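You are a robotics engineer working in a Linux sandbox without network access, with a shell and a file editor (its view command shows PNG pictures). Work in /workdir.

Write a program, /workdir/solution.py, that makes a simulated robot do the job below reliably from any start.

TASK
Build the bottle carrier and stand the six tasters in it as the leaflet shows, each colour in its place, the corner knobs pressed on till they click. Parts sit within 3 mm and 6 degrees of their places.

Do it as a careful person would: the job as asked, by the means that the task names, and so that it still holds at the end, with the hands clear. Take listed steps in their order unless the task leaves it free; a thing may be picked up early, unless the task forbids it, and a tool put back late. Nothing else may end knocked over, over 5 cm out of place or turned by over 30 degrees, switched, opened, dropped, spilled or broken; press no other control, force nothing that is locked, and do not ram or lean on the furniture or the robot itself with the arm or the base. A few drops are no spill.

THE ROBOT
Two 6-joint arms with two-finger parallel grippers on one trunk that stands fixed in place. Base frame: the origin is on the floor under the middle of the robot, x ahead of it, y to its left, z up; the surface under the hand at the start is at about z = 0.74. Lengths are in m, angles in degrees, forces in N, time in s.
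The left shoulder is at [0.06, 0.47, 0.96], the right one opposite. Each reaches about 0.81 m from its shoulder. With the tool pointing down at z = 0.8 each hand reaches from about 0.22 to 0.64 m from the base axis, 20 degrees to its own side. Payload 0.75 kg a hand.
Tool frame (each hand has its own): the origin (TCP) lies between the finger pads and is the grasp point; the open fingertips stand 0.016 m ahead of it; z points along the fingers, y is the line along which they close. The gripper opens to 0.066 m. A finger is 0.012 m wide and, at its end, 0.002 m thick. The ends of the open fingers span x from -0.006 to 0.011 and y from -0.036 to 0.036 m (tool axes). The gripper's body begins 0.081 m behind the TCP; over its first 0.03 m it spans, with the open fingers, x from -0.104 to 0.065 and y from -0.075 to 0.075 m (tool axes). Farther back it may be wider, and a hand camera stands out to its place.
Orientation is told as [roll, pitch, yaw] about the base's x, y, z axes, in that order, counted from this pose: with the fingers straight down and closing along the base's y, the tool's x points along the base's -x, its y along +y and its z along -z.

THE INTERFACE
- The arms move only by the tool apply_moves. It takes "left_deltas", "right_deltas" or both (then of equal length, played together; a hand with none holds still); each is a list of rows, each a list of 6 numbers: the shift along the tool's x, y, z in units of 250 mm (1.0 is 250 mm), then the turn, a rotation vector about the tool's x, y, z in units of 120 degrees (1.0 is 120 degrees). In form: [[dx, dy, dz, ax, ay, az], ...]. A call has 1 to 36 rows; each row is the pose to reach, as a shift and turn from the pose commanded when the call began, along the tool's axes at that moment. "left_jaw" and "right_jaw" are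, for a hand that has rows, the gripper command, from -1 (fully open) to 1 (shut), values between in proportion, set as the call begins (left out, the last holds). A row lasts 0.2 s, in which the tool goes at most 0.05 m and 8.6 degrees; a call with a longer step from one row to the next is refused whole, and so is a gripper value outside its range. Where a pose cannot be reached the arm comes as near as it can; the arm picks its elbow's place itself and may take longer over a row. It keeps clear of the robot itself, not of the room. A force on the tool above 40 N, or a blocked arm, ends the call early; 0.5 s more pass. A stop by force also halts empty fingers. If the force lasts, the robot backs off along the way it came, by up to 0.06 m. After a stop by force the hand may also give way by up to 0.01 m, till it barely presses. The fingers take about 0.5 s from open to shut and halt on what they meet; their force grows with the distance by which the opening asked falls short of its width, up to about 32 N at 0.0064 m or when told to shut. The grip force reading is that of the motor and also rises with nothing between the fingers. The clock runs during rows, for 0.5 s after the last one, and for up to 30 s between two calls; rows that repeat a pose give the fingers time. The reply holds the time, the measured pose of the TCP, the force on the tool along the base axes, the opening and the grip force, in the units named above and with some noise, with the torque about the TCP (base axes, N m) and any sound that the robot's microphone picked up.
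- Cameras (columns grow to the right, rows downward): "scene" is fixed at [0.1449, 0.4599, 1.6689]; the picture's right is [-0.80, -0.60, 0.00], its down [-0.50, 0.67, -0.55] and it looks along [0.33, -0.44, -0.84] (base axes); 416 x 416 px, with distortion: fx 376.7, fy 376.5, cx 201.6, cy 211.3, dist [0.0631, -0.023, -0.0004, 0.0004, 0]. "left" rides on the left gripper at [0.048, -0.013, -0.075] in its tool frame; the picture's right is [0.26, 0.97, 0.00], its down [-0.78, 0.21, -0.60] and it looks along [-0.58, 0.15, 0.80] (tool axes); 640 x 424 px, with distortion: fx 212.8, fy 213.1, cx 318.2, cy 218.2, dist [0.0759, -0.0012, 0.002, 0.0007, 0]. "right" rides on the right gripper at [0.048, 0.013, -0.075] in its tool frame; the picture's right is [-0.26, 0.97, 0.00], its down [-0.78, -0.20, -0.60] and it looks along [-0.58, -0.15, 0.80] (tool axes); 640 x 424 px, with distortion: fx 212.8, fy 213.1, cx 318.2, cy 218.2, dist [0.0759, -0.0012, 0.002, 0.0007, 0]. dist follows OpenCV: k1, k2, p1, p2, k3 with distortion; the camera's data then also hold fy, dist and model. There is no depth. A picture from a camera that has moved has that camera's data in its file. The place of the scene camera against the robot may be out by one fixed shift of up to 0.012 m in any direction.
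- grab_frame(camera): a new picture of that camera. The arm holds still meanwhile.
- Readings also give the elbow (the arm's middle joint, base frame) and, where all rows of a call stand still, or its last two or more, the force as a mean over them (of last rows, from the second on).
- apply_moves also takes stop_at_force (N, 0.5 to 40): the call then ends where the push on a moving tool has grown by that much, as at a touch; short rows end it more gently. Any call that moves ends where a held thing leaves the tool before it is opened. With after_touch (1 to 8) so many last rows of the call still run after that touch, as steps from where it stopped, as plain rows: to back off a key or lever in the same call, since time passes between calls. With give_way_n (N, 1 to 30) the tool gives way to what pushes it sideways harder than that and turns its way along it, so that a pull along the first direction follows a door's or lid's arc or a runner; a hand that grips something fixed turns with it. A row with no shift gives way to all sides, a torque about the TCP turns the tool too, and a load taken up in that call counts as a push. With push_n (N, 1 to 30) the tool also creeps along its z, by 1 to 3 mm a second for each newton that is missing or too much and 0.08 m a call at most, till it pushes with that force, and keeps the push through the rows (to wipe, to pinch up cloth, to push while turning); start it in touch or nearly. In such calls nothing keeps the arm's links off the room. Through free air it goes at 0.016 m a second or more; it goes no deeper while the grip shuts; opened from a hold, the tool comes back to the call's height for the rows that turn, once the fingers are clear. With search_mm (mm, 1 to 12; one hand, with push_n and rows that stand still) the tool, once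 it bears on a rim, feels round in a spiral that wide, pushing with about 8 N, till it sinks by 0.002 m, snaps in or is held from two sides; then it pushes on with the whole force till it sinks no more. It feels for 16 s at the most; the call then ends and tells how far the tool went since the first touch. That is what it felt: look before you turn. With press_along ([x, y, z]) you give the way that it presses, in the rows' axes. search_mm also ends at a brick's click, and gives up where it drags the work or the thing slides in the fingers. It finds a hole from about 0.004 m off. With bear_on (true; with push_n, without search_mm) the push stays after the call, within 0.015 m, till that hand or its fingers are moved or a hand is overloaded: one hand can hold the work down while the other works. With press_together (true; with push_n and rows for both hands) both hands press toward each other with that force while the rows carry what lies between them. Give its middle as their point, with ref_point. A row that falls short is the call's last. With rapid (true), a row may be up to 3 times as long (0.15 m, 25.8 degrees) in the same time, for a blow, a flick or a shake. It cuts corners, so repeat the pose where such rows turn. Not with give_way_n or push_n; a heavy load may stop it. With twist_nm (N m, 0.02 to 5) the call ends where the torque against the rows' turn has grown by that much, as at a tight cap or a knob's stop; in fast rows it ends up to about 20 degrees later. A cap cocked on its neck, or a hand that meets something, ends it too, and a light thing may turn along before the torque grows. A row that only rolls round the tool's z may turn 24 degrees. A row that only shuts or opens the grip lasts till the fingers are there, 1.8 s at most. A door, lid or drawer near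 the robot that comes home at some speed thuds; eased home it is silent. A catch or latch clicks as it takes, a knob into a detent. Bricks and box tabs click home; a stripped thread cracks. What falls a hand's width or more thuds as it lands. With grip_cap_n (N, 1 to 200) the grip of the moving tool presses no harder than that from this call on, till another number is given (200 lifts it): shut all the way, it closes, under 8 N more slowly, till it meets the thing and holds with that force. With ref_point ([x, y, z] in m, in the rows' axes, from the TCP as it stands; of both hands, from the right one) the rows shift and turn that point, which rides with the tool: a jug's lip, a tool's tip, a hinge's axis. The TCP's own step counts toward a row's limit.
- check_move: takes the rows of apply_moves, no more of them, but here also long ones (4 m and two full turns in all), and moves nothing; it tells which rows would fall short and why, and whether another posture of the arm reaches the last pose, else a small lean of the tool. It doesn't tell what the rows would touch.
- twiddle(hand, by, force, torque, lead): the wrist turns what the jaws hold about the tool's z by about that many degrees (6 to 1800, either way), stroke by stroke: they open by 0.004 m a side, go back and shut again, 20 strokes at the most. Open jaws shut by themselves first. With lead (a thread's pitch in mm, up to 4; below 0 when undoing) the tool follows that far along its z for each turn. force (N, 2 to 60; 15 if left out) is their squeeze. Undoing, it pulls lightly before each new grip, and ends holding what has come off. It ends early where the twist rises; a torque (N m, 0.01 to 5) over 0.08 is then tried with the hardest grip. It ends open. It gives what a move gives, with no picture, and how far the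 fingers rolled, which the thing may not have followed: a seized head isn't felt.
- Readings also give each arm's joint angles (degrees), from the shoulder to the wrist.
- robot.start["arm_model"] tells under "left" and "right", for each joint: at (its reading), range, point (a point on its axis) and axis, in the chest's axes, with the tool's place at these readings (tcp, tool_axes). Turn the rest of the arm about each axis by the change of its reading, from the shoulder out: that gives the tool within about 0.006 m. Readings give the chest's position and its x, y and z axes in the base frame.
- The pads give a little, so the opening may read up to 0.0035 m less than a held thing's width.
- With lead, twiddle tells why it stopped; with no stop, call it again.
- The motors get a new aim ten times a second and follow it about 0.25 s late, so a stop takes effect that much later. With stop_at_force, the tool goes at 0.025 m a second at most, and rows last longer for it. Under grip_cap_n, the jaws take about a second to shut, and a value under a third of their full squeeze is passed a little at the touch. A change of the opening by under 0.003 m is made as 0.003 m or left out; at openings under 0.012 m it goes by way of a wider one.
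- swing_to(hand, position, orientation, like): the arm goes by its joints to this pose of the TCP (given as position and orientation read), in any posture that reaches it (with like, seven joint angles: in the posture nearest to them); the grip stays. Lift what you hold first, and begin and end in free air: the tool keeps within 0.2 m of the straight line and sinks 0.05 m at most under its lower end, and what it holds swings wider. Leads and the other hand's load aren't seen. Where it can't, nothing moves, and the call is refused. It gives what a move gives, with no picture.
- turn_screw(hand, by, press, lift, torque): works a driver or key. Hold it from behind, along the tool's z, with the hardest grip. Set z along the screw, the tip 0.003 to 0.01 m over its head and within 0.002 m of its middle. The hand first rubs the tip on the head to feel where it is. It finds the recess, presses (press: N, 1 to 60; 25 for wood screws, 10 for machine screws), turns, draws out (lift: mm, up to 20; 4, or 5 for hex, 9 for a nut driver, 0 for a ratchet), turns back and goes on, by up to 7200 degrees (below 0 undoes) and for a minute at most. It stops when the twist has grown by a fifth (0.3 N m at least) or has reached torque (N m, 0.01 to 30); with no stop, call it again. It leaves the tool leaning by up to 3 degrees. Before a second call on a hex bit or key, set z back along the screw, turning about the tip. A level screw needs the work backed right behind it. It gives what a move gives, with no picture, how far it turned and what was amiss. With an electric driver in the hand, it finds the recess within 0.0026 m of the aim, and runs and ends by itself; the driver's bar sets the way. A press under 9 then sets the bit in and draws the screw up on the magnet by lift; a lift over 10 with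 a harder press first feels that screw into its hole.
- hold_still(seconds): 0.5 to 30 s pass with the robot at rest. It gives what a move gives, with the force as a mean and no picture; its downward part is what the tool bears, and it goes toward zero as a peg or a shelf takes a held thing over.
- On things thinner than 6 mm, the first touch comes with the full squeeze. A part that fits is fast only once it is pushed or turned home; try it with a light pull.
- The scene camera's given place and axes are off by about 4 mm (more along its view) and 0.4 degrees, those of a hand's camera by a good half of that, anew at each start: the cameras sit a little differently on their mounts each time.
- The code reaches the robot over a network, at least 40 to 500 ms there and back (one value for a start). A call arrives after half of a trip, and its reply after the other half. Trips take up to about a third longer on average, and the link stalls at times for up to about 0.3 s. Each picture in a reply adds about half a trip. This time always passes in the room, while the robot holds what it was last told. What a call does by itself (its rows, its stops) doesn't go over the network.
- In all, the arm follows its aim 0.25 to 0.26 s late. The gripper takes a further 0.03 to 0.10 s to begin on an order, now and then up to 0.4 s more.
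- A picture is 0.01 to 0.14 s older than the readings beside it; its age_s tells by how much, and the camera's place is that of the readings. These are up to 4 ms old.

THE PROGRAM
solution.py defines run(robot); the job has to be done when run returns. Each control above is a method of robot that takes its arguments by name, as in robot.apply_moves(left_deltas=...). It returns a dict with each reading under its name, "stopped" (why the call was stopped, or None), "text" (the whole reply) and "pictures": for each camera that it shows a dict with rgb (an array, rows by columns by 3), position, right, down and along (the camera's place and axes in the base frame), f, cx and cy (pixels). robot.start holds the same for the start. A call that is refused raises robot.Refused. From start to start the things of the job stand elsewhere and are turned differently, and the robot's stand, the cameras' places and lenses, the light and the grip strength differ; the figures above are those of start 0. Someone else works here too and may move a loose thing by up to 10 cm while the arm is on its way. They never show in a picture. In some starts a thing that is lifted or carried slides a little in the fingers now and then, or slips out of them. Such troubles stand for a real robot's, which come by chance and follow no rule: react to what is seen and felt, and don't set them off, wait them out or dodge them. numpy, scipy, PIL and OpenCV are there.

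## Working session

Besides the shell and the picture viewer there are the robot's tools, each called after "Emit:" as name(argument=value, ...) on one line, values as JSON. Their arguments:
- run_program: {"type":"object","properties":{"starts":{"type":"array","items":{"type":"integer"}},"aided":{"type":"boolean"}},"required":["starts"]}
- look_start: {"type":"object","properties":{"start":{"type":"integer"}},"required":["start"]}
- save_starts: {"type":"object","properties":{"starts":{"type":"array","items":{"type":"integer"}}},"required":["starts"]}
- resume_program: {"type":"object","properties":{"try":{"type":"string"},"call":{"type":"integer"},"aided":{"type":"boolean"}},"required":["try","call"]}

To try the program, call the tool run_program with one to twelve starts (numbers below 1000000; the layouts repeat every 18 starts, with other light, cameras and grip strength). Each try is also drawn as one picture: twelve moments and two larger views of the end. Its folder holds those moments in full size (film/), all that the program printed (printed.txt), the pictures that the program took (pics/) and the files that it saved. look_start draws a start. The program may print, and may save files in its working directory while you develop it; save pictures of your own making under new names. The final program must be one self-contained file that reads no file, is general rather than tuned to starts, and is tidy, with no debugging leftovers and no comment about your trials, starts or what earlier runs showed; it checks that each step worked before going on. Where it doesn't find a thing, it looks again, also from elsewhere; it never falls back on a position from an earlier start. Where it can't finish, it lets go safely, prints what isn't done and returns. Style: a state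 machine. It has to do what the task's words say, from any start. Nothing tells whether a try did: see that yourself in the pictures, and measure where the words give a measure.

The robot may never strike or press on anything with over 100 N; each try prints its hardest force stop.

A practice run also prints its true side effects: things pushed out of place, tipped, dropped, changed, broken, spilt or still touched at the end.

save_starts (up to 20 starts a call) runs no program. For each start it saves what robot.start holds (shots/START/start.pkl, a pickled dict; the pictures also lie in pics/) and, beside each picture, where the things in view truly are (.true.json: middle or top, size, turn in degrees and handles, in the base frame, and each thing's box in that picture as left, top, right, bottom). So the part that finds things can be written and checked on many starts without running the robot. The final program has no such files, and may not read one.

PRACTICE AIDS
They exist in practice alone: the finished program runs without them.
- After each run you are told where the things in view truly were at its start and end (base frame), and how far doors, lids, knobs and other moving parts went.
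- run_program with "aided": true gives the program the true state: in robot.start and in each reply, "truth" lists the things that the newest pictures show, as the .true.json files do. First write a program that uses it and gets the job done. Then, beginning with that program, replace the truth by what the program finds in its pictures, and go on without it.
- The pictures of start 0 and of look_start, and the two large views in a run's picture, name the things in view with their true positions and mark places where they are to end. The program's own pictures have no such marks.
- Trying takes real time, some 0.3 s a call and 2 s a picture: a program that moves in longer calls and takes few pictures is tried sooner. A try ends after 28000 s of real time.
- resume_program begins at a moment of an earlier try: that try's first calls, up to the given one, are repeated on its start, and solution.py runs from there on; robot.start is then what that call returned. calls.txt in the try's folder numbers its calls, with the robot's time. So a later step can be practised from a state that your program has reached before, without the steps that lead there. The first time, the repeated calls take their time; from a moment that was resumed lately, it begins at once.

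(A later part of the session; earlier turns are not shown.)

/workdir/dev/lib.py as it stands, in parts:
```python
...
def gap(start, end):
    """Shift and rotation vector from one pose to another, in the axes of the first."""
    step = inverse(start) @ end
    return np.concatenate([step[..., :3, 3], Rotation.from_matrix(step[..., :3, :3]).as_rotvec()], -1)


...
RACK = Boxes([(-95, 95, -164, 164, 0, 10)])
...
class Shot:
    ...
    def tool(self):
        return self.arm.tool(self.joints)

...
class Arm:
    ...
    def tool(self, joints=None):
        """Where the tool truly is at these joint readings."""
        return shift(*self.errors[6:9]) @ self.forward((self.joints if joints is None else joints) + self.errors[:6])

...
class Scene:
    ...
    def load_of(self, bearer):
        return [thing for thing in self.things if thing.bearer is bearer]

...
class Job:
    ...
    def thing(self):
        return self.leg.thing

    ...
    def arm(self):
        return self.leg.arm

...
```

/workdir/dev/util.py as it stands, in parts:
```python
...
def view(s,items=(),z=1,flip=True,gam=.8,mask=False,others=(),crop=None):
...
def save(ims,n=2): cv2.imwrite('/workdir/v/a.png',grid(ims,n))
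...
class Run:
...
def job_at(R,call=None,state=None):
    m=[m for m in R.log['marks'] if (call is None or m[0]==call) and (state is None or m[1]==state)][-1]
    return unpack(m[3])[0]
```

```bash
cd /workdir; cat dev/src/70_planning.py
```

```text
# ---------------------------------------------------------------- what is where, and how to handle it

Grip = namedtuple("Grip", "hold width cost")
Hold = namedtuple("Hold", "cost tool")
Leg = namedtuple("Leg", "cost thing arm grip start end place")
Fitting = namedtuple("Fitting", "rim lift tolerance")
Place = namedtuple("Place", "step name x y z yaw")
DRAG_OPENING = 0.044
ELBOW_ROOM = Lathe([(100, -100, 0), (100, 100, 0)])
# What goes where on the base's floor (mm and degrees), by the steps of the leaflet.
PLACES = ([Place(2, "end board", x, 0, 30, 90) for x in (-80.7, 80.7)]
          + [Place(step, "slat", 0, y, z, 0) for step, z in ((3, 15), (4, 45)) for y in (54.2, -54.2)]
          + [Place(5, "long divider", 0, 0, 22, 0)]
          + [Place(6, "short divider", x, 0, 22, 90) for x in (-26.25, 26.25)]
          + [Place(7, "knob", x, y, 68.5, 0) for x in (-83.5, 83.5) for y in (57, -57)]
          + [Place(step, f"{colour} bottle", side * x, side * 26.25, 48, 0) for step, side in ((8, 1), (9, -1))
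             for x, colour in ((-52.5, "red"), (0, "yellow"), (52.5, "green"))])


def seat_of(place):
    return shift(place.x * MM, place.y * MM, FLOOR + place.z * MM) @ turn(Z, place.yaw * DEG)


class Thing:
    """Something on the table; seat is its pose on its bearer, the rack or the base, if it has one."""

    def __init__(self, name, pose, bearer=None):
        self.name, self.shape = name, SHAPES[name]
        self.bearer, self.seat, self.place = bearer, pose, None

    @property
    def pose(self):
        return self.bearer.pose @ self.seat if self.bearer else self.seat

    def put(self, pose, bearer=None, place=None):
        self.bearer, self.seat, self.place = bearer, inverse(bearer.pose) @ pose if bearer else pose, place


def fitting_of(shape):
    """At what height a thing meets its place, from how far above that it is aimed, and how well."""
    if shape is KNOB:
        return Fitting(POST_TOP + PEG.half[Z], 6 * MM, spread((0.5, 0.5, 99), (2, 2, 99)))
    if shape is BOTTLE:
        return Fitting(POST_TOP, 15 * MM, spread((1, 1, 99), (2, 2, 99)))
    return Fitting(POST_TOP, 14 * MM, spread((0.45, 0.5, 99), (1.5, 1, 0.5 * MM / shape.half[X] / DEG)))


def grip_at(x, z, tilt, width, cost):
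    """The pads at this point of a thing, closing along its y; x, z and width in mm, tilt in degrees."""
    return Grip(shift(x * MM, 0, z * MM) @ turn(Y, tilt * DEG) @ DOWN @ inverse(PAD), width * MM, cost)


def grips_of(shape):
    if shape is KNOB:
        return [grip_at(0, 1.5, tilt, 28, 0) for tilt in range(-120, 121, 8)]
    if shape is BOTTLE:
        return ([grip_at(0, 41.5, tilt, 26.6, 0) for tilt in range(-56, 57, 8)]
                + [grip_at(0, 4, side * tilt, 44, 0) for tilt in range(48, 130, 9) for side in (-1, 1)])
    # Long boards are held off their middle, so that the camera sees one end, and clear of any slot.
    nearest = {SLAT: 27, LONG_DIVIDER: 37}.get(shape, 1)
    return [grip_at(-nearest - more, shape.half[Z] / MM - 13.5, tilt, 2 * shape.half[Y] / MM,
                    (tilt / 12) ** 2 + (more / 20) ** 2) for more in (0, 10, 18) for tilt in (0, -6, 6, -12, 12, -20, 20)]


def upright(pose):
    return pose[Z, Z] > np.cos(8 * DEG)


def levelled(pose):
    """A round thing's pose, turned about its axis so that its y is level."""
    axis = pose[:3, 2]
    return frame(position=pose[:3, 3]) @ turn(Z, np.arctan2(axis[Y], axis[X])) @ turn(Y, np.arccos(min(axis[Z], 1)))


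def stances(shape, pose, leaning):
    """Poses in which the thing may be taken to be when it is gripped, and what each costs.

    With leaning, a board may be pushed over a little in the rack, and a knob may be let go aslant to drop flat.
    """
    if isinstance(shape, Boxes):
        leans = span(12 * DEG * leaning, 2 * DEG)
        poses = pose @ shift(z=-shape.half[Z]) @ turn(X, leans) @ shift(z=shape.half[Z])
        return np.vstack([poses, poses @ turn(Z, np.pi)]), np.tile((leans / (3 * DEG)) ** 2, 2)
    if upright(pose):
        leans = np.repeat(span(30 * DEG * leaning, 30 * DEG), 24)
        yaws = np.arange(len(leans)) * 15 * DEG
        rise = shape.half[X] * np.abs(np.sin(leans)) + shape.half[Z] * (np.cos(leans) - 1)
        return frame(position=pose[:3, 3]) @ shift(z=rise) @ turn(Z, yaws) @ turn(Y, leans), 3.0 * (leans != 0)
    angles = span(20 * DEG, 10 * DEG)
    return levelled(pose) @ turn(Z, np.r_[angles, angles + np.pi]), np.tile((angles / (10 * DEG)) ** 2, 2)


def opening_for(grip):
    return grip.width + 13 * MM


class Scene:
    """The things on the table, and the room they leave to the hands."""

    def __init__(self):
        self.base, self.rack, self.tray = self.things = [Thing(name, None) for name in ("base", "rack", "tray")]
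        self.things += [Thing(name, seat, self.rack) for name, seat in RACKED]
        self.outline = None

    def others(self, *but):
        return [(thing.shape, thing.pose) for thing in self.things if thing not in but]

    def load_of(self, bearer):
        return [thing for thing in self.things if thing.bearer is bearer]

    def laden(self, bearer):
        """The bearer with all that is on it, as one shape."""
        return Group([(bearer.shape, np.eye(4))] + [(thing.shape, thing.seat) for thing in self.load_of(bearer)])

    @property
    def loose(self):
        """The parts that are not in their places."""
        return [thing for thing in self.things[3:] if not thing.place]

    @property
    def vacant(self):
        return [place for place in PLACES if all(thing.place != place for thing in self.things)]

    def lacking(self, shape):
        """How many parts of this shape aren't known to be anywhere."""
        return sum(SHAPES[place.name] is shape for place in PLACES) - sum(thing.shape is shape for thing in self.things)

    @staticmethod
    def clearance(points, solids, most=0.03):
        flat = points.reshape(-1, 3)
        nearest = np.full(len(flat), most)
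        low = np.flatnonzero(flat[:, Z] < OVERHEAD)
        for shape, pose in solids:
            near = low[np.linalg.norm(flat[low] - pose[:3, 3], axis=1) < shape.radius + most]
            nearest[near] = np.minimum(nearest[near], shape.clearance(carry(inverse(pose), flat[near])))
        return nearest.reshape(points.shape[:-1])

    def room(self, points, solids, farthest):
        """How far the points keep from the solids, the table, the leaflet behind and the things beyond the rack."""
        height = points[..., Z] - TABLE
        leaflet = max(0.63, farthest + 0.015) + 0.55 * height - points[..., X]
        aside = self.rack.pose[:3, X] * np.sign(self.rack.pose[Y, X])
        beyond = np.maximum(height - 0.12, RACK.half[X] + 0.015 - (points - self.rack.pose[:3, 3]) @ aside)
        return np.minimum.reduce([self.clearance(points, solids), height, leaflet, beyond]).min(-1)

    def holds(self, arm, thing, pose, grips, place, leaning):
        """For each grip, the best way to have the thing in it at the pose, with a straight way up out of its place."""
        fitting = fitting_of(thing.shape)
        straight = fitting.rim + fitting.lift + thing.shape.half[Z] + TABLE - pose[Z, 3] if place else 0.015
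        poses, costs = stances(thing.shape, pose, leaning)
        solids, farthest = self.others(thing), carry(pose, thing.shape.skin)[:, X].max()
        holds = []
        for grip in grips:
            tools = poses @ grip.hold
            leeway = np.minimum(arm.leeway(tools), arm.leeway(shift(z=straight) @ tools))
            able = np.flatnonzero((leeway > 0) & (tools[:, Z, Z] < -np.cos((42 if place else 93) * DEG)))
            if not len(able):
                holds.append(Hold(np.inf, None))
                continue
            hand = hand_points(opening_for(grip))
            lifted = arm.raised(tools[able], np.array([[0], [0.008], [0.022], [0.04], [0.07]]))
            room = self.room(carry(lifted, hand), solids, farthest)
            room[0] = np.minimum(room[0], self.clearance(carry(lifted[0], hand), [(thing.shape, pose)]).min(-1))
            tilt, tight = np.arccos(np.minimum(-tools[able, 2, 2], 1)), room[1:].min(0)
            cost = (costs[able] + (tilt / ((22 if place else 35) * DEG)) ** 2
                    + np.maximum(1 - leeway[able] / (10 * DEG), 0) ** 2
                    + 4 * np.maximum(1 - tight / (9 * MM), 0) ** 2)
            cost[(room[0] < 0.5 * MM) | (tight < 1.5 * MM)] = np.inf
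            holds.append(Hold(cost.min(), tools[able[cost.argmin()]]))
        return holds

    def floor(self, point):
        """The height of what a thing would stand on there, or None where it isn't safely level."""
        local = np.abs(carry(inverse(self.tray.pose), point[None])[0, :2])
        within = (TRAY.half[:2] - local).min()
        if within > 0.03:
            return TABLE + TRAY.half[Z]
        return TABLE if within < -0.03 and inside(self.outline, point) > 0.04 else None

    def rests(self, thing, near=(0.35, -0.05), keep_off=()):
        """Poses, well apart and near a point, in which a round thing can be set down with room about it."""
        shape, solids = thing.shape, self.others(thing, self.tray) + list(keep_off)
        grid = table_grid(0.015, 0.025, 0.3).reshape(-1, 3)
        room = np.minimum(self.clearance(grid, solids, 0.08), 0.65 - grid[:, X])
        merit = np.where(room > 0.035, room - 0.15 * np.linalg.norm(grid[:, :2] - near, axis=1), -np.inf)
        spots = []
        for point in grid[np.argsort(-merit)[:np.isfinite(merit).sum() * isinstance(shape, Lathe)]]:
            if all(np.linalg.norm(point[:2] - spot[:2]) > 0.05 for spot in spots) and self.floor(point):
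                spots.append(np.r_[point[:2], self.floor(point)])
        poses = [frame(position=spot + shape.half[Z] * UP) for spot in spots[:16]]
        if shape is BOTTLE and not upright(thing.pose):
            for spot, yaw in product(spots[:5], np.arange(8) * 45 * DEG):
                pose = frame(position=spot + shape.half[X] * UP) @ turn(Z, yaw) @ turn(Y, np.pi / 2)
                points = carry(pose, shape.skin)
                if (self.clearance(points, solids).min() > 0.015 and points[:, X].max() < 0.63
                        and self.floor(spot - 0.02 * pose[:3, Z]) == spot[Z]
                        and self.clearance(points + MM * UP, [(TRAY, self.tray.pose)]).min() > 0):
                    poses.append(pose)
        return poses

    def route(self, arms, thing, goals, rests=(), held=None):
        """The first leg of the cheapest way to one of the goals, through rests if need be; None if there is none.

        Each goal is a pose with the place that it fills, if any; held is the grip in which the first arm has the thing.
        """
        grips = [held] * bool(held) + grips_of(thing.shape)
        stops = [(pose, None) for pose in (thing.pose, *rests)] + goals
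        leaning = [thing.bearer is self.rack] + [thing.shape is KNOB and not place for _, place in stops[1:]]
        holds = [[self.holds(arm, thing, pose, grips, place, lean) for arm in arms]
                 for (pose, place), lean in zip(stops, leaning)]
        costs = np.array([[[hold.cost for hold in row] for row in rows] for rows in holds])
        if held:
            costs[0], costs[0, 0, 0], holds[0][0][0] = np.inf, 0, Hold(0, arms[0].tool())
        legs = costs[:, None] + costs[None] + [grip.cost for grip in grips] + 2.5
        if thing.shape is BOTTLE:
            lying = np.array([not upright(pose) for pose, _ in stops])
            by_cap = np.array([grip.width < 0.03 for grip in grips])
            legs += 8 * (lying[:, None] | lying)[:, :, None, None] * by_cap
        to_go = np.where(np.arange(len(stops)) > len(rests), 0, np.inf)
        for _ in range(2):
            to_go = np.minimum(to_go, (legs.min((2, 3)) + to_go).min(1))
        totals = legs[0, 1:] + to_go[1:, None, None]
        if np.isinf(totals.min(initial=np.inf)):
            return None
        end, arm, grip = np.unravel_index(totals.argmin(), totals.shape)
        start, finish = (holds[i][arm][grip].tool @ inverse(grips[grip].hold) for i in (0, end + 1))
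        return Leg(totals.min(), thing, arms[arm], grips[grip], start, finish, stops[end + 1][1])

    def way_aside(self, arms, things, keep_off):
        """A leg that takes the first of the things that can be moved away from the given solids."""
        for thing in things:
            leg = self.route(arms, thing, [(pose, None) for pose in self.rests(thing, (0.45, -0.4), keep_off)])
            if leg:
                return leg
        return None

    def goals_for(self, thing):
        """Where the thing may go in the leaflet's present step."""
        return [(self.base.pose @ seat_of(place), place) for place in self.vacant
                if place.step == self.vacant[0].step and place.name == thing.name]

    def next_leg(self, arms):
        """The easiest move toward a place of the leaflet's present step, or one that makes room for such a move."""
        wanted = [thing for thing in self.loose if self.goals_for(thing)]
        for staged, most in ((False, 6), (True, np.inf)):
            legs = [self.route(arms, thing, self.goals_for(thing), self.rests(thing) if staged else ())
                    for thing in wanted]
            legs = [leg for leg in legs if leg and leg.cost < most]
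            if legs:
                return min(legs, key=lambda leg: leg.cost)
        for thing in wanted:
            near = [other for other in self.loose if other is not thing and distance(other.pose, thing.pose) < 0.135]
            leg = self.way_aside(arms, sorted(near, key=lambda other: distance(other.pose, thing.pose)),
                                 [(ELBOW_ROOM, frame(position=thing.pose[:3, 3]))])
            if leg:
                return leg
        raise Trouble(f"there is no way to bring a {self.vacant[0].name} to its place")

    def base_path(self, left, right):
        """Poses along which to draw the base to where both arms can work on it, and the things in its way."""
        here = np.array([*self.base.pose[:2, 3], heading(self.base.pose)])
        goals = np.array([here, *product(np.arange(0.3, 0.56, 0.01), np.arange(-0.1, 0.3, 0.01),
                                         here[2] + span(90 * DEG, 7.5 * DEG))])
        poses = on_table(*goals.T)[:, None]
        hands = poses @ shift(*np.array([(-80.7, 0), (80.7, 0), (0, -54.2), (0, 54.2)]).T * MM, 0.136) @ DOWN
        posts = (poses @ POSTS)[..., :3, 3]
        way = np.linalg.norm((goals - here) * [1, 1, 0.15], axis=1)
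        cost = (np.maximum(np.linalg.norm(left.stretch(hands), axis=-1).max(1) - REACH + 0.012, 0) / 0.003
                + np.maximum(np.linalg.norm(posts - right.shoulder, axis=-1).max(1) - 0.6, 0) / 0.025
                + np.maximum(0.022 - inside(self.outline, posts).min(1), 0) / 0.001 + way / 0.15 + 1.5 * (way > 0))
        rim = BASE.skin[BASE.skin[:, Z] < 0.1 * MM][::2] + 5 * MM * UP
        slabs = [(RACK, self.rack.pose), (TRAY, self.tray.pose)]
        cost += np.maximum(0.012 - self.clearance(carry(poses[:, 0], rim[::2]), slabs).min(-1), 0) / 0.002
        best = np.union1d(np.argsort(cost)[:3000], 0)
        paths = on_table(*np.moveaxis(np.linspace(here, goals[best], 13, axis=1), -1, 0))
        points = carry(paths, rim)
        fixed = self.clearance(points, slabs).min(-1)
        loose = [thing for thing in self.things if isinstance(thing.shape, Lathe) and not thing.bearer]
        rooms = [self.clearance(points + 0.01 * UP, [(thing.shape, thing.pose)]).min(-1) for thing in loose]
        blocking = np.array([(room[:, -1] < 0.028) | (room.min(1) < 0.004) for room in rooms]).reshape(-1, len(best))
        cost = cost[best] + 4 * blocking.sum(0)
        cost[fixed.min(1) < min(0.004, fixed[0, 0] - MM)] = np.inf
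        choice = cost.argmin()
        return paths[choice] if choice else paths[0, :1], [t for t, b in zip(loose, blocking[:, choice]) if b]

    def drag_hold(self, arms, path):
        """The arm, and its tool's pose on the base, that are best for drawing the base along the path by a post."""
        grips = np.array([post @ turn(Z, quarter * np.pi / 2) @ grip_at(0, 58, tilt, 20, 0).hold
                          for post, quarter, tilt in product(POSTS, range(4), range(-40, 41, 10))])
        tools = path[:, None] @ grips
        tools = np.vstack([tools, shift(z=0.035) @ tools[[0, -1]]])
        room = self.room(carry(tools, hand_points(DRAG_OPENING)), self.others(self.base), 0.6).min(0)
        cost = (np.arccos(np.minimum(-grips[:, 2, 2], 1)) / (25 * DEG)) ** 2 + np.where(room < 4 * MM, np.inf, 0)
        leeway = np.array([arm.leeway(tools).min(0) for arm in arms])
        cost = np.where(leeway > 0, cost + np.maximum(1 - leeway / (12 * DEG), 0) ** 2, np.inf)
        if np.isinf(cost.min()):
            raise Trouble("no hand can take the base by a post")
        arm, grip = np.unravel_index(cost.argmin(), cost.shape)
        return arms[arm], grips[grip]
```

```bash
cd /workdir; cat dev/src/80_job.py
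```

```text
# ---------------------------------------------------------------- the job

# Points of the table to look at, as (x, y, yaw of the hand in degrees).
SURVEY = {"left": [(0.35, 0.33, 0), (0.56, 0.33, 0), (0.48, 0.36, -90), (0.50, 0.14, -90), (0.55, 0.10, -10),
                   (0.34, 0.10, -10)],
          "right": [(0.31, -0.32, 0), (0.47, -0.32, 0), (0.62, -0.32, 0), (0.56, -0.37, 90), (0.38, -0.37, 70),
                    (0.47, -0.20, 90), (0.56, -0.06, 100), (0.61, -0.14, 10), (0.46, -0.10, 10), (0.31, -0.10, 10),
                    (0.40, -0.12, -80)]}
# Views of the base that exercise the wrist, as (distance, yaw from outward, lean, sway), the last three in degrees.
GAUGING = [(0.20, 0, 0, 0), (0.16, 75, 0, 15), (0.17, 145, 10, 0), (0.14, 20, 30, -15), (0.16, -75, 0, -15),
           (0.14, -130, 10, 10)]
# Slanting views, which show how high a part sits.
CHECKING = [(0.13, 30, 25, -25), (0.13, -30, 25, 25)]
MOST_TROUBLES, MOST_LEGS = 14, 70


class Job:
    """The state machine: each state is a method that returns the next one."""

    def __init__(self, robot):
        self.left, self.right = self.arms = [Arm(robot, "left"), Arm(robot, "right")]
        self.calibration, self.scene = Calibration(self.arms), Scene()
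        self.views, self.surveys, self.drags, self.legs, self.troubles = {}, 0, 0, 0, 0
        self.base_placed = False
        self.leg = self.goal = self.offset = self.in_hand = self.attempts = None

    def step(self, state):
        try:
            return state()
        except Exception as trouble:
            print(f"{state.__name__}: {trouble}")
            self.troubles += 1
            if state == self.finish:
                return None
            return self.recover if self.troubles < MOST_TROUBLES else self.finish

    # ---- looking

    def park(self, arm):
        if distance(arm.tool(), arm.parking) > 0.02:
            arm.travel(arm.parking)

    def use(self, arm):
        """Takes the other arm out of the way."""
        self.park(self.left if arm is self.right else self.right)
        return arm

    def pictures(self, arm, poses):
        shots = []
        for pose in poses:
            if pose is not None:
                self.use(arm).travel(pose)
                shots.append(arm.picture())
        return shots

    def look_round(self, arm, point, views):
        outward = np.arctan2(*(point - arm.shoulder)[1::-1])
        return self.pictures(arm, [arm.viewpoint(point, away, outward + yaw * DEG, lean * DEG, sway * DEG)
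                                   for away, yaw, lean, sway in views])

    def gauge(self, arm, shots=()):
        """Calibrates the arm on the base, with some close views and the given pictures."""
        calibration, earlier = self.calibration, list(self.calibration.sightings)
        close = self.look_round(arm, calibration.base[:3, 3] + 0.03 * UP, GAUGING)
        for shot in close:
            found = fit_base_loosely(shot, [calibration.base, *slab_guesses([shot], BASE, ("base",), 1)])
            if found.score > 0.75 and found.count > 150:
                calibration.see_base(shot, found)
                calibration.update()
        calibration.sightings = list(earlier)
        for shot in [*close, *shots]:
            found = fit(BASE, calibration.base, [shot], spread(4, 1), (5, 3, 2, 2))
            if found.score > 0.75 and found.count > 150:
                calibration.see_base(shot, found)
        calibration.update()
        self.scene.base.put(calibration.base)
        if len(calibration.sightings) < len(earlier) + 2:
            raise Trouble(f"the {arm.side} camera doesn't show the base clearly")
        return close

    def find_carrier(self, shots):
        """Corrects the base's pose by pictures in which it shows with what is in it."""
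        scene, base = self.scene, self.scene.base
        others = scene.others(base, *scene.load_of(base), self.thing if self.holding else None)
        if self.holding:
            others.append((self.thing.shape, shots[-1].tool @ self.in_hand))
        found = refit(scene.laden(base), base.pose, shots, spread((8, 8, 0.7), (0.2, 0.2, 3)), others, 0.65)
        if found.score < 0.5:
            raise Trouble("the base isn't where it was")
        base.put(found.pose)
        return found

    def find_again(self, thing, shots):
        """Corrects the pose of a thing that should be about where it was."""
        scene, doubt = self.scene, spread(6, (3, 3, 0.01))
        if thing.bearer is scene.rack:
            scene.rack.put(refit(scene.laden(scene.rack), scene.rack.pose, shots, spread((8, 8, 1), (0.3, 0.3, 2))).pose)
            doubt = spread((3, 0.7, 0.4), (2, 0.3, 0.7))
        elif thing.bearer is scene.base:
            doubt = spread(2, (2, 2, 2 if isinstance(thing.shape, Boxes) else 0.01))
        found = refit(thing.shape, thing.pose, shots, doubt, scene.others(thing), 0.6)
        if found.score < 0.45 or found.count < 20:
            raise Trouble(f"the {thing.name} isn't where it was")
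        thing.put(found.pose, thing.bearer, thing.place)
        return found

    def find_in_hand(self, shot, margin):
        found = fit_held(self.thing.shape, self.in_hand, shot, self.scene.others(self.thing), margin)
        self.in_hand = found.pose
        return found

    def observe(self, margin=0.12):
        """Looks at the held thing and at the carrier under it; tells whether the thing has moved in the fingers."""
        shot, before = self.arm.picture(), self.in_hand
        self.find_carrier([shot])
        self.find_in_hand(shot, margin)
        ends = np.array([[-1, 0, -1], [1, 0, -1]]) * self.thing.shape.half
        return np.linalg.norm(carry(self.in_hand, ends) - carry(before, ends), axis=1).max() > 2.5 * MM

    # ---- the thing being moved, and its place

    @property
    def thing(self):
        return self.leg.thing

    @property
    def arm(self):
        return self.leg.arm

    @property
    def holding(self):
        return self.in_hand is not None

    @property
    def fitting(self):
        return fitting_of(self.thing.shape)

    @property
    def foot(self):
        """The middle of the held thing's underside, in the tool frame."""
        return self.in_hand @ shift(z=-self.thing.shape.half[Z])

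    @property
    def entry(self):
        """The held thing's pose as it meets the mouth of its place."""
        above = self.fitting.rim + self.thing.shape.half[Z] - self.goal[Z, 3]
        return self.scene.base.pose @ self.goal @ shift(z=above) @ self.offset

    @property
    def inspection(self):
        """A tool pose near the entry at which the held thing shows against the plain floor of the base."""
        aside = 0.022 if isinstance(self.thing.shape, Boxes) else 0
        return self.arm.raised(self.entry @ shift(aside) @ inverse(self.in_hand), self.fitting.lift + 8 * MM)

    def height_over(self, pose):
        """How much higher than at the pose the two ends of the held thing's underside are."""
        half = self.thing.shape.half
        ends = np.array([[-half[X], 0, -half[Z]], [half[X], 0, -half[Z]]])
        return carry(inverse(pose) @ self.arm.tool() @ self.in_hand, ends)[:, Z] + half[Z]

    def follow_leg(self, leg):
        self.leg, self.legs = leg, self.legs + 1
        self.goal = inverse(self.scene.base.pose) @ leg.end
        self.attempts, self.offset = 0, np.eye(4)

    def try_again(self, complaint):
        """Counts a failed attempt, and shifts the next one a little in case the pictures mislead."""
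        self.attempts += 1
        if self.attempts > 10:
            raise Trouble(complaint)
        self.offset = shift(*CHANCE.uniform(-1, 1, 2) * min(self.attempts - 1, 4) * 0.3 * MM)
        return self.inspect

    def grasp(self):
        """Shuts the fingers, and tells whether the thing is between them."""
        return max(self.leg.grip.width - 4 * MM, 1.5 * MM) < self.arm.jaws(0) < self.leg.grip.width + 2 * MM

    def let_go(self):
        self.in_hand, self.arm.load = None, []
        self.arm.jaws(opening_for(self.leg.grip))

    def withdraw(self, arm):
        """Lifts the empty hand clear of everything and opens it."""
        arm.follow(arm.way_up(arm.tool(), 0.012), learn=False)
        arm.jaws(OPEN)

    # ---- states: getting ready

    def start(self):
        for arm in self.arms:
            arm.swing(arm.solve(arm.parking))
        return self.survey

    def survey(self):
        """Takes pictures of the whole table, from other places each time."""
        for arm in self.arms:
            spots = SURVEY[arm.side] + CHANCE.uniform(-1, 1, (len(SURVEY[arm.side]), 3)) * (0.03, 0.03, 30) * bool(self.surveys)
            self.views[arm] = self.pictures(arm, [arm.viewpoint(np.array([x, y, TABLE]), 0.25, yaw * DEG)
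                                                  for x, y, yaw in spots])
        self.surveys += 1
        return self.take_stock if self.scene.load_of(self.scene.base) else self.calibrate

    def calibrate(self):
        """Finds the bare base, and lets both arms learn their errors on it."""
        calibration, shots = self.calibration, self.views[self.left]
        for arm in self.arms:
            if arm not in calibration.fingers:
                calibration.see_fingers(self.views[arm])
        base = find_base(shots)
        for guess in slab_guesses(shots, BASE, ("base",)):
            if base is None:
                base = find_base(self.look_round(self.left, guess[:3, 3], GAUGING[::3]))
        if base is None:
            raise Trouble("the base doesn't show")
        calibration.new_spot(base)
        for arm in self.arms:
            self.views[arm] += self.gauge(arm, self.views[arm])
        self.base_placed = False
        return self.take_stock

    def take_stock(self):
        """Finds all the things in the pictures of the last survey."""
        scene, left, right = self.scene, self.views[self.left], self.views[self.right]
        scene.outline = table_outline(left + right)
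        rack = find_rack(left, scene.laden(scene.rack))
        tray = find_tray(right, [(RACK, rack.pose), (BASE, scene.base.pose)])
        for thing, found in ((scene.rack, rack), (scene.tray, tray)):
            if found.score > 0.55:
                thing.put(found.pose)
            elif thing.pose is None:
                raise Trouble(f"the {thing.name} doesn't show")
        if scene.load_of(scene.base):
            self.find_carrier(self.look_round(self.left, scene.base.pose[:3, 3] + 0.04 * UP, GAUGING[:2]))
        for thing in [thing for thing in scene.loose if isinstance(thing.shape, Lathe)]:
            views = open_views(left + right, thing.shape, thing.pose, scene.others(thing, scene.tray), 4)
            found = fit(thing.shape, thing.pose, views, spread(3, (3, 3, 0.01)), others=scene.others(thing))
            if found.score < 0.55 or thing.shape is BOTTLE and colour_of(found.pose, views) != thing.name:
                scene.things.remove(thing)
        for bottle in find_bottles(right, scene.others(), scene.lacking(BOTTLE)):
            scene.things.append(Thing(colour_of(bottle.pose, right), bottle.pose))
        for knob in find_knobs(right, scene.others(), scene.outline, scene.lacking(KNOB)):
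            scene.things.append(Thing("knob", knob.pose))
        if sorted(thing.name for thing in scene.loose) != sorted(place.name for place in scene.vacant):
            raise Trouble("some parts don't show")
        return self.choose

    def place_base(self):
        """Draws the base by a post to where both arms can work on it; first takes things out of its way."""
        scene = self.scene
        path, blocking = scene.base_path(self.left, self.right)
        leg = scene.way_aside(self.arms, blocking, [(BASE, pose) for pose in path[::3]])
        if leg:
            self.follow_leg(leg)
            return self.pick
        if len(path) == 1 or self.drags > 3:
            if (scene.base.pose[:3, 3] - self.right.shoulder) @ scene.base.pose[:3, Y] < 0:
                scene.base.put(scene.base.pose @ turn(Z, np.pi))
            self.base_placed = True
            return self.choose
        arm, hold = scene.drag_hold(self.arms, path)
        self.use(arm).jaws(DRAG_OPENING)
        arm.travel(shift(z=0.035) @ scene.base.pose @ hold)
        self.find_carrier([arm.picture()])
        arm.line(scene.base.pose @ hold, pace=0.01)
        if not 0.016 < arm.jaws(0) < 0.022:
            raise Trouble("the fingers missed the base's post")
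        self.drags += 1
        arm.follow(arm.solve(path @ hold))
        self.calibration.new_spot(arm.tool() @ inverse(hold))
        arm.jaws(DRAG_OPENING)
        self.withdraw(arm)
        for arm in self.arms[::-1]:
            self.gauge(arm)
        return self.place_base

    # ---- states: moving one thing

    def choose(self):
        """Picks the next thing, where it goes and how it gets there."""
        if not self.scene.vacant or self.legs > MOST_LEGS:
            return self.finish
        if not self.base_placed:
            return self.place_base
        self.follow_leg(self.scene.next_leg(self.arms))
        return self.pick

    def pick(self):
        arm, thing, grip = self.use(self.arm), self.thing, self.leg.grip
        hold = inverse(thing.pose) @ self.leg.start @ grip.hold
        arm.jaws(opening_for(grip))
        arm.travel(arm.raised(thing.pose @ hold, 0.07))
        shots = [arm.picture()]
        self.find_again(thing, shots)
        arm.line(arm.raised(thing.pose @ hold, 0.028))
        shots.append(arm.picture())
        self.find_again(thing, shots)
        if thing.shape is BOTTLE and colour_of(thing.pose, shots) != thing.name:
            raise Trouble(f"this is no {thing.name}")
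        arm.settle(thing.pose @ hold, 1.2 * MM)
        if not self.grasp():
            raise Trouble(f"the fingers missed the {thing.name}")
        self.in_hand = between_pads(inverse(arm.tool()) @ thing.pose @ hold @ inverse(grip.hold))
        arm.load, arm.clicked = [carry(self.in_hand, thing.shape.skin)], False
        thing.put(thing.pose)
        arm.line(arm.raised(arm.tool(), 0.02), pace=0.01)
        return self.bring if self.leg.place else self.set_down

    def set_down(self):
        """Sets the thing down on a free spot."""
        arm, thing, end = self.arm, self.thing, self.leg.end
        arm.travel(arm.raised(end @ inverse(self.in_hand), 0.025))
        self.find_in_hand(arm.picture(), 0.03)
        arm.line(shift(z=-1.5 * MM) @ end @ inverse(self.in_hand), pace=0.005, learn=False)
        self.let_go()
        thing.put(on_table(*end[:2, 3]) @ shift(z=self.scene.floor(end[:3, 3]) - TABLE + KNOB.half[Z])
                  if thing.shape is KNOB else end)
        self.withdraw(arm)
        self.find_again(thing, [arm.picture()])
        return self.choose

    def bring(self):
        """Carries the thing to above its place."""
        self.arm.travel(self.inspection)
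        return self.inspect

    def inspect(self):
        """Measures how the thing sits in the fingers."""
        arm = self.arm
        if distance(arm.tool(), self.inspection) > 6 * MM:
            arm.line(shift(z=self.inspection[Z, 3] - arm.tool()[Z, 3]) @ arm.tool(), learn=False)
            arm.line(self.inspection)
        self.observe(-1)
        return self.aim

    def aim(self):
        arm, fitting = self.arm, self.fitting
        for _ in range(4):
            arm.take_aim(self.entry @ inverse(self.in_hand), self.foot, fitting.tolerance, fitting.lift)
            if self.observe():
                return self.try_again(f"the {self.thing.name} keeps moving in the fingers")
            if arm.poised(self.entry @ inverse(self.in_hand), self.foot, 1.7 * fitting.tolerance):
                break
        return self.dip

    def dip(self):
        """Sets the thing into the mouth of its place, and makes sure that no end sits up on the rim."""
        arm = self.arm
        arm.dip(self.height_over(self.entry).mean() + 10 * MM, self.foot)
        self.observe(0.06)
        entered = self.height_over(self.entry).max() < -3 * MM
        if entered and self.thing.shape is not KNOB:
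            arm.line(self.entry @ shift(z=-22 * MM) @ inverse(self.in_hand), pace=0.004, learn=False)
            self.observe()
            entered = self.height_over(self.entry).max() < -12 * MM
        return self.lower if entered else self.try_again(f"the {self.thing.name} doesn't enter its place")

    def lower(self):
        """Lets the thing down till it stands on its seat; eases it up and down again where it catches."""
        arm, proud = self.arm, 2 * MM * (self.thing.shape is KNOB)
        for _ in range(4):
            goal = self.scene.base.pose @ self.goal
            for beyond in (1.5 * MM, 3.5 * MM):
                arm.line(shift(z=-beyond) @ goal @ inverse(self.in_hand), pace=0.004, learn=False)
                if self.height_over(goal).mean() < proud + 0.3 * MM:
                    break
            self.observe(0.2)
            if self.height_over(goal).mean() < proud + 2 * MM:
                break
            arm.line(shift(z=self.height_over(goal).mean() + 6 * MM) @ goal @ inverse(self.in_hand), learn=False)
            self.observe(0.2)
        self.let_go()
        self.thing.put(self.scene.base.pose @ self.goal, self.scene.base, self.leg.place)
        return self.press if self.thing.shape is KNOB else self.check

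    def press(self):
        """Presses the knob with the shut fingertips, harder and harder till it clicks."""
        arm, knob = self.arm, self.thing
        tip = shift((4.75 - 3 * np.sign(arm.tool()[Z, X]) * (abs(arm.tool()[Z, X]) > 0.1)) * MM, 0, 15.5 * MM)
        for _ in range(3):
            if arm.clicked:
                break
            arm.line(shift(z=knob.pose[Z, 3] + 0.018 - (arm.tool() @ tip)[Z, 3]) @ arm.tool(), pace=0.01, learn=False)
            arm.jaws(0)
            self.find_carrier([arm.picture()])
            touch = frame(arm.tool()[:3, :3], knob.pose[:3, 3] + 0.009 * UP) @ inverse(tip)
            arm.settle(shift(z=5 * MM) @ touch, 1.5 * MM)
            arm.line(shift(z=-1.5 * MM) @ touch, pace=0.004, learn=False)
            joints = arm.joints
            for force in range(10, 31, 4):
                arm.press(joints, -force * UP, tip)
                if arm.clicked or distance(arm.tool() @ tip, touch @ tip) > 9 * MM:
                    break
            arm.press(joints, 0 * UP, tip)
        if not arm.clicked:
            print("a knob didn't click")
        return self.check

    def check(self):
        """Looks whether the thing sits where it belongs; if not, it counts as loose again."""
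        arm, thing, base = self.arm, self.thing, self.scene.base
        self.withdraw(arm)
        shots = self.look_round(arm, thing.pose[:3, 3], CHECKING)
        self.find_carrier(shots)
        self.find_again(thing, shots)
        miss = gap(self.goal, thing.seat)
        if np.linalg.norm(miss[:3]) < 3.5 * MM and np.linalg.norm(miss[3:]) < 5 * DEG or arm.clicked:
            thing.put(base.pose @ self.goal, base, thing.place)
        else:
            thing.put(thing.pose)
        return self.choose

    # ---- states: after trouble, and at the end

    def recover(self):
        """Gets the hands clear; goes on with a thing that is still held, or else looks at everything anew."""
        if self.holding and not self.grasp():
            self.let_go()
        if self.holding:
            return self.reroute
        for arm in self.arms:
            arm.jaws(min(arm.opening + 10 * MM, OPEN))
            self.withdraw(arm)
        return self.survey

    def reroute(self):
        """Plans anew for the held thing, as it now sits in the fingers."""
        arm, thing, scene = self.arm, self.thing, self.scene
        arm.follow(arm.way_up(arm.tool(), 0.012), learn=False)
        shots = self.look_round(arm, scene.base.pose[:3, 3] + 0.04 * UP, GAUGING[:1])
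        self.find_in_hand(shots[0], 0.03)
        self.find_carrier(shots)
        thing.put(arm.tool() @ self.in_hand)
        rests = scene.rests(thing)
        goals = self.base_placed and scene.goals_for(thing) or [(pose, None) for pose in rests]
        leg = scene.route(sorted(self.arms, key=lambda other: other is not arm), thing, goals, rests,
                          Grip(inverse(self.in_hand), self.leg.grip.width, 0))
        if leg is None:
            raise Trouble(f"there is no way on with the {thing.name}")
        self.follow_leg(leg._replace(start=self.leg.start))
        return self.bring if leg.place else self.set_down

    def finish(self):
        for arm in self.arms:
            self.park(arm)
        for place in self.scene.vacant:
            print(f"not done: the {place.name} of step {place.step}")
        return None


def run(robot):
    job = Job(robot)
    state = job.start
    while state:
        state = job.step(state)
```

```bash
cd /workdir; cat dev/hook.py dev/x_all.py dev/util.py dev/mk.py dev/build.sh
```

```text
import pickle, time, traceback, base64, zlib, io, sys
np.set_printoptions(precision=2, suppress=True, linewidth=200)
LOG = {'shots': [], 'marks': [], 'fits': []}
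U = np.array([1e3]*3+[57.296]*3)
NAMED = {k: v for k, v in globals().items() if isinstance(v, (Boxes, Lathe))}
_picture = Arm.picture
def picture(self):
    s = _picture(self); s.number = len(LOG['shots'])
    LOG['shots'].append((self.side, s.joints, s.opening, self.errors.copy(), self.reply['t']))
    return s
Arm.picture = picture
class Counted:
    def __init__(s, robot, n): s.robot, s.n, s.start, s.Refused = robot, n, robot.start, robot.Refused
    def __getattr__(s, name):
        f = getattr(s.robot, name)
        def g(**k):
            s.n += 1; r = f(**k)
            if name == 'grab_frame': LOG.setdefault('truth', []).append(r.get('truth'))
            return r
        return g
class P(pickle.Pickler):
    def persistent_id(s, o):
        if isinstance(o, Counted): return 'robot'
        if isinstance(o, Shot): return 'none'
        if isinstance(o, dict) and 'pictures' in o: return 'reply'
        if isinstance(o, type) and globals().get(o.__name__) is o: return 'class ' + o.__name__
        for k, v in NAMED.items():
            if v is o: return k
def pack(o):
    b = io.BytesIO(); P(b).dump(o); return b.getvalue()
def unpack(data, robot=None):
    class Q(pickle.Unpickler):
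        def persistent_load(s, k):
            return robot if k == 'robot' else None if k == 'none' else (robot.start if robot else {}) if k == 'reply' else globals()[k[6:]] if k.startswith('class ') else NAMED[k]
    return Q(io.BytesIO(data)).load()
def dump(job=None):
    if job is not None:
        LOG['errors'] = {a.side: a.errors for a in job.arms}; LOG['spots'] = job.calibration.spots
    pickle.dump(LOG, open('log.pkl', 'wb'))
def say(*a): LOG.setdefault('said', []).append(' '.join(map(str, a)))
def traced(name, keep):
    f = globals()[name]
    def g(*a, **k):
        r = f(*a, **k); keep(r, *a, **k); return r
    globals()[name] = g
CHECKPOINT = None
def drive(robot, until=lambda job, state: False, on_trouble=None):
    if CHECKPOINT:
        data = zlib.decompress(base64.b64decode(CHECKPOINT)); R = Counted(robot, 0)
        job, name, R.n = unpack(data, R); state = getattr(job, name)
        for a in job.arms: a.__dict__.setdefault('lag_error', np.zeros(6))
    else:
        R = Counted(robot, 0); job = Job(R); state = job.start
    try:
        while state and not until(job, state.__name__):
            LOG['marks'].append((R.n, state.__name__, len(LOG['shots']), pack((job, state.__name__, R.n))))
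            say(f'[{R.n} {state.__name__} {job.thing.name + " " + job.arm.side[0] if job.leg else ""} pic{len(LOG["shots"])}]')
            def traced_state(state=state):
                try: return state()
                except Trouble as e: say('TROUBLE', state.__name__, e); raise
                except Exception: say('ERROR', traceback.format_exc()[-700:]); raise
            traced_state.__name__ = state.__name__
            was = state.__name__; state = job.step(traced_state)
            if was == 'finish': break
        if state: LOG['marks'].append((R.n, state.__name__, len(LOG['shots']), pack((job, state.__name__, R.n))))
    except Exception:
        say(traceback.format_exc()); print(traceback.format_exc()[-500:])
    dump(job); open('said.txt', 'w').write('\n'.join(LOG.get('said', [])) + '\n')
    return job
def watch(name):
    f = getattr(Job, name)
    def g(job, *a):
        b0, h0, t0 = job.scene.base.pose, job.in_hand, (job.thing.pose if job.leg else None)
        try: r = f(job, *a)
        except Trouble as e: raise
        d = gap(b0, job.scene.base.pose) if name == 'find_carrier' else gap(h0, job.in_hand) if name == 'find_in_hand' else gap(t0, job.thing.pose)
        say(' ', name, f'pic{len(LOG["shots"])-1} {r.score:.2f} {r.count}', (d * U).round(1)); return r
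    setattr(Job, name, g)
for n in ('find_again',): watch(n)
def keep(name):
    f = getattr(Job, name)
    def g(job, *a):
        r = f(job, *a); LOG[name] = float(r.score); return r
    setattr(Job, name, g)
keep('find_carrier'); keep('find_in_hand')
_observe = Job.observe
def observe(job, *m):
    b0, h0 = job.scene.base.pose, job.in_hand
    r = _observe(job, *m); a = job.leg.arm
    e = gap(job.scene.base.pose @ job.goal @ shift(z=-job.thing.shape.half[Z]), a.tool() @ job.foot) * U
    LOG.setdefault('obs', {})[len(LOG['shots']) - 1] = pack(job)
    say(f'  pic{len(LOG["shots"])-1} n{a.robot.n}', e.round(1), f"B{LOG['find_carrier']:.2f}", (gap(b0, job.scene.base.pose) * U)[[0, 1, 5]].round(1), f"H{LOG['find_in_hand']:.2f}", (gap(h0, job.in_hand) * U)[[0, 2, 4]].round(1) if r else '', 'F', a.reply[a.side + '_wrist_force'][2], true_of(job) if LOG['truth'][-1] else '')
    return r
Job.observe = observe

def true_of(job):
    T = LOG['truth'][-1]; T = T['things'] if isinstance(T, dict) else T
    p = (job.leg.arm.tool() @ job.in_hand if job.in_hand is not None else job.thing.pose)[:3, 3]
    t = min(T, key=lambda t: np.linalg.norm(p - t['centre']))
    return f"T dz{(t['centre'][2]-p[2])*1e3:.0f} t{t['tilt']}" if np.linalg.norm(p - t['centre']) < .02 else ''
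def save_said(job): dump(job); open('said.txt', 'w').write('\n'.join(LOG.get('said', [])) + '\n')

_listen = Arm.listen
def listen(a, r):
    for l in r.get('text', '').splitlines():
        if l.startswith('heard'): say('  SOUND', l)
    return _listen(a, r)
Arm.listen = listen
_press = Arm.press
def press(a, q, f, p):
    _press(a, q, f, p); say('  press', -f[2], a.reply[a.side + '_wrist_force'], ((a.tool() @ p - a.tool(q) @ p)[:3, 3] * 1e3).round(1))
Arm.press = press
def run(robot):
    drive(robot, lambda job, state: job.troubles > 3)
import sys,pickle,glob,json,time; sys.path.insert(0,'/workdir/dev')
from lib import *; from plot import *
np.set_printoptions(precision=2,suppress=True,linewidth=200)
U=np.array([1e3]*3+[57.296]*3)
class Fake:
    def __init__(s,r): s.start=r
    def grab_frame(s,camera): return {'pictures':{camera:s.pic}}
def arms(st=0):
    f=Fake(pickle.load(open(f'/workdir/shots/{st}/start.pkl','rb'))); return {h:Arm(f,h) for h in('left','right')}
def shot(arm,r,pic):
    arm.note(r); arm.robot.pic=pic; return arm.picture()
def view(s,items=(),z=1,flip=True,gam=.8,mask=False,others=(),crop=None):
    im=np.ascontiguousarray(s.rgb[...,::-1]); im=(255*(im/255.)**gam).astype(np.uint8)
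    if mask: im[~s.free]=im[~s.free]//2+np.array([0,0,90],np.uint8)
    im=cv2.resize(im,None,fx=z,fy=z,interpolation=cv2.INTER_CUBIC); P=[]
    for k,(shape,pose) in enumerate(items):
        px=s.contour(shape,pose,[o for o in others if o[1] is not pose])[1]; P.append(px)
        for p in px: cv2.circle(im,tuple(np.round(((p+.5)*z-.5)*16).astype(int)),12,[(255,0,0),(255,0,255),(0,160,0),(255,200,0)][k%4],-1,cv2.LINE_AA,4)
    if crop is not None:
        P=np.vstack(P); c=(P.min(0)+P.max(0))/2*z if len(P) else (320*z,212*z); im=cv2.getRectSubPix(im,crop,tuple(map(float,c)))
    return np.ascontiguousarray(im[::-1,::-1]) if flip else im
def save(ims,n=2): cv2.imwrite('/workdir/v/a.png',grid(ims,n))
CAL0={'left':np.r_[np.radians([-0.64,0.17,-0.11,2.21,0.64,-2.31]),np.array([-.76,-1.06,-.45,-1.17,-1.05,-3.96])/1e3,0,0,0],'right':np.r_[np.radians([.29,.11,-.25,-.68,-1.47,.84]),np.array([-5.2,-.3,-1.4,0,.4,2.1])/1e3,0,0,0]}
def classes(s):
    im=np.zeros(s.rgb.shape,np.uint8)+40
    for n,c in dict(table=(200,200,200),dark=(255,0,0),base=(0,110,220),red=(0,0,255),yellow=(0,255,255),green=(0,200,0)).items(): im[s.colours[n]]=c
    im[~s.free]=0
    return np.ascontiguousarray(im[::-1,::-1])
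def rundir(n,st=None):
    ds=sorted(glob.glob('/workdir/runs/*'))
    if n in(None,'-'): n=int(ds[-1].split('/')[-1][:3])
    return [d for d in ds if int(d.split('/')[-1][:3])==int(n) and (st is None or d.endswith(f'start{st}'))][0]
class Run:
    def __init__(s,n=None,st=None,final=True):
        s.d=rundir(n,st); s.log=pickle.load(open(s.d+'/log.pkl','rb')); s.arms=arms(0); s.final=final
        s.files=[f for f in sorted(glob.glob(s.d+'/pics/*.png'),key=lambda f:int(f.split('/')[-1].split('_')[0])) if '/000_' not in f and 'scene' not in f][-len(s.log['shots']):]
        for h,e in s.log.get('errors',{}).items(): s.arms[h].errors=e
    def __len__(s): return len(s.log['shots'])
    def __getitem__(s,i):
        h,q,w,e,t=s.log['shots'][i]; f=s.files[i]; p=json.load(open(f[:-3]+'json')); p['rgb']=np.ascontiguousarray(cv2.imread(f)[...,::-1]); a=s.arms[h]
        if not s.final: a=copy(a); a.errors=e
        a.opening=w; sh=Shot(a,p,q); sh.number=i; return sh
    def of(s,h): return [s[i] for i in range(len(s)) if s.log['shots'][i][0]==h]
def truth(st):
    o={}
    for f in glob.glob(f'/workdir/shots/{st%18}/pics/*.true.json'):
        for t in json.load(open(f))['things']: o[(t['name'],tuple(t['centre']))]=t
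    return list(o.values())
def raw(f,arm):
    p=json.load(open(f[:-3]+'json')); p['rgb']=np.ascontiguousarray(cv2.imread(f)[...,::-1])
    R=Rotation.from_matrix(np.transpose([p['right'],p['down'],p['along']])).as_matrix()
    return Shot(arm,p,arm.backward(frame(R,p['position'])@inverse(arm.seat)))
SURV={st:(15 if st==5 else 16 if st<10 else 17) for st in range(18)}
def world(st):
    W=pickle.load(open(f'/workdir/dev/w{st}.pkl','rb')); A=arms(0)
    for h in A: A[h].errors=W['errors'][h]
    S=Scene(); S.outline=W['outline']; S.base.put(W['base']); S.rack.put(W['rack']); S.tray.put(W['tray'])
    S.things+=[Thing(c+' bottle',p) for c,p in W['bottles']]+[Thing('knob',p) for p in W['knobs']]
    return S,A['left'],A['right']
def topview(S,extra=(),k=900):
    im=np.full((int(.6*k),int(1.05*k),3),255,np.uint8); f=lambda p:np.c_[(.56-p[:,1])*k,(.8-p[:,0])*k].astype(np.int32)
    cv2.polylines(im,[f(S.outline)],True,(150,150,150))
    C=dict(red=(0,0,255),yellow=(0,200,255),green=(0,170,0),knob=(0,0,0),base=(0,100,200))
    for t in S.things: cv2.polylines(im,[cv2.convexHull(f(carry(t.pose,t.shape.skin)))],True,C.get(t.name.split()[0],(160,120,60)))
    for sh,p in extra: cv2.polylines(im,[cv2.convexHull(f(carry(p,sh.skin)))],True,(255,0,255))
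    return im
def job_at(R,call=None,state=None):
    m=[m for m in R.log['marks'] if (call is None or m[0]==call) and (state is None or m[1]==state)][-1]
    return unpack(m[3])[0]
# usage: mk.py file [run start call] : builds solution.py = program + hook (+ checkpoint of that run at that call) + file
import sys,pickle,glob,os,zlib,base64
open('/workdir/dev/_state.py','w').write('\n')
if len(sys.argv)>2:
    d=[d for d in glob.glob('/workdir/runs/*') if int(d.split('/')[-1][:3])==int(sys.argv[2]) and d.endswith('start'+sys.argv[3])][0]
    m=[m for m in pickle.load(open(d+'/log.pkl','rb'))['marks'] if m[0]==int(sys.argv[4]) and (len(sys.argv)<6 or m[1]==sys.argv[5])][-1]; print(d,m[:3])
    open('/workdir/dev/_state.py','w').write('\nCHECKPOINT=%r\n'%base64.b64encode(zlib.compress(m[3])))
os.system('/workdir/dev/build.sh dev/hook.py dev/_state.py '+sys.argv[1]+'; cd /workdir; cat dev/hook.py >> dev/lib.py; python -m py_compile solution.py')
#!/bin/sh
# usage: build.sh [extra files appended]; always refreshes dev/lib.py (the plain program)
cd /workdir; cat dev/src/*.py > dev/lib.py; cat dev/lib.py "$@" > solution.py
```

```bash
cd /workdir; export OMP_NUM_THREADS=1; ls runs/030_start0 | head; sed -n '222,232p' runs/030_start0/calls.txt | cut -c1-300; cat > dev/t_a.py <<'E'
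from util import *
R=Run(30,0)
J=job_at(R,230,'recover')
S=J.scene
ims=[]
for i in (70,71,79,80):
    s=R[i]; ims.append(view(s,[(t.shape,t.pose) for t in S.load_of(S.rack)]+[(RACK,S.rack.pose)] if i>=79 else [],z=1.5))
save(ims,2)
print(J.thing.pose, J.leg.grip, gap(J.thing.pose,J.arm.tool())*U)
E
cd dev; python t_a.py
```

```text
calls.txt
film
film.png
log.pkl
pics
printed.txt
said.txt
solution.py
222 631.0 s grab_frame
223 634.2 s apply_moves
224 640.9 s apply_moves
225 641.3 s grab_frame
226 644.2 s apply_moves
227 644.7 s grab_frame
228 647.1 s apply_moves
229 648.7 s apply_moves
230 650.4 s apply_moves
231 652.1 s apply_moves
232 655.8 s apply_moves
[[ 0.    1.   -0.    0.41]
 [-1.    0.    0.01  0.34]
 [ 0.01  0.    1.    0.76]
 [ 0.    0.    0.    1.  ]] Grip(hold=array([[-1.  ,  0.  ,  0.  , -0.02],
       [ 0.  ,  1.  ,  0.  ,  0.  ],
       [-0.  ,  0.  , -1.  ,  0.01],
       [ 0.  ,  0.  ,  0.  ,  1.  ]]), width=np.float64(0.006), cost=0.0) [ -22.64    0.71   10.26   -0.02 -179.87   -0.08]
```

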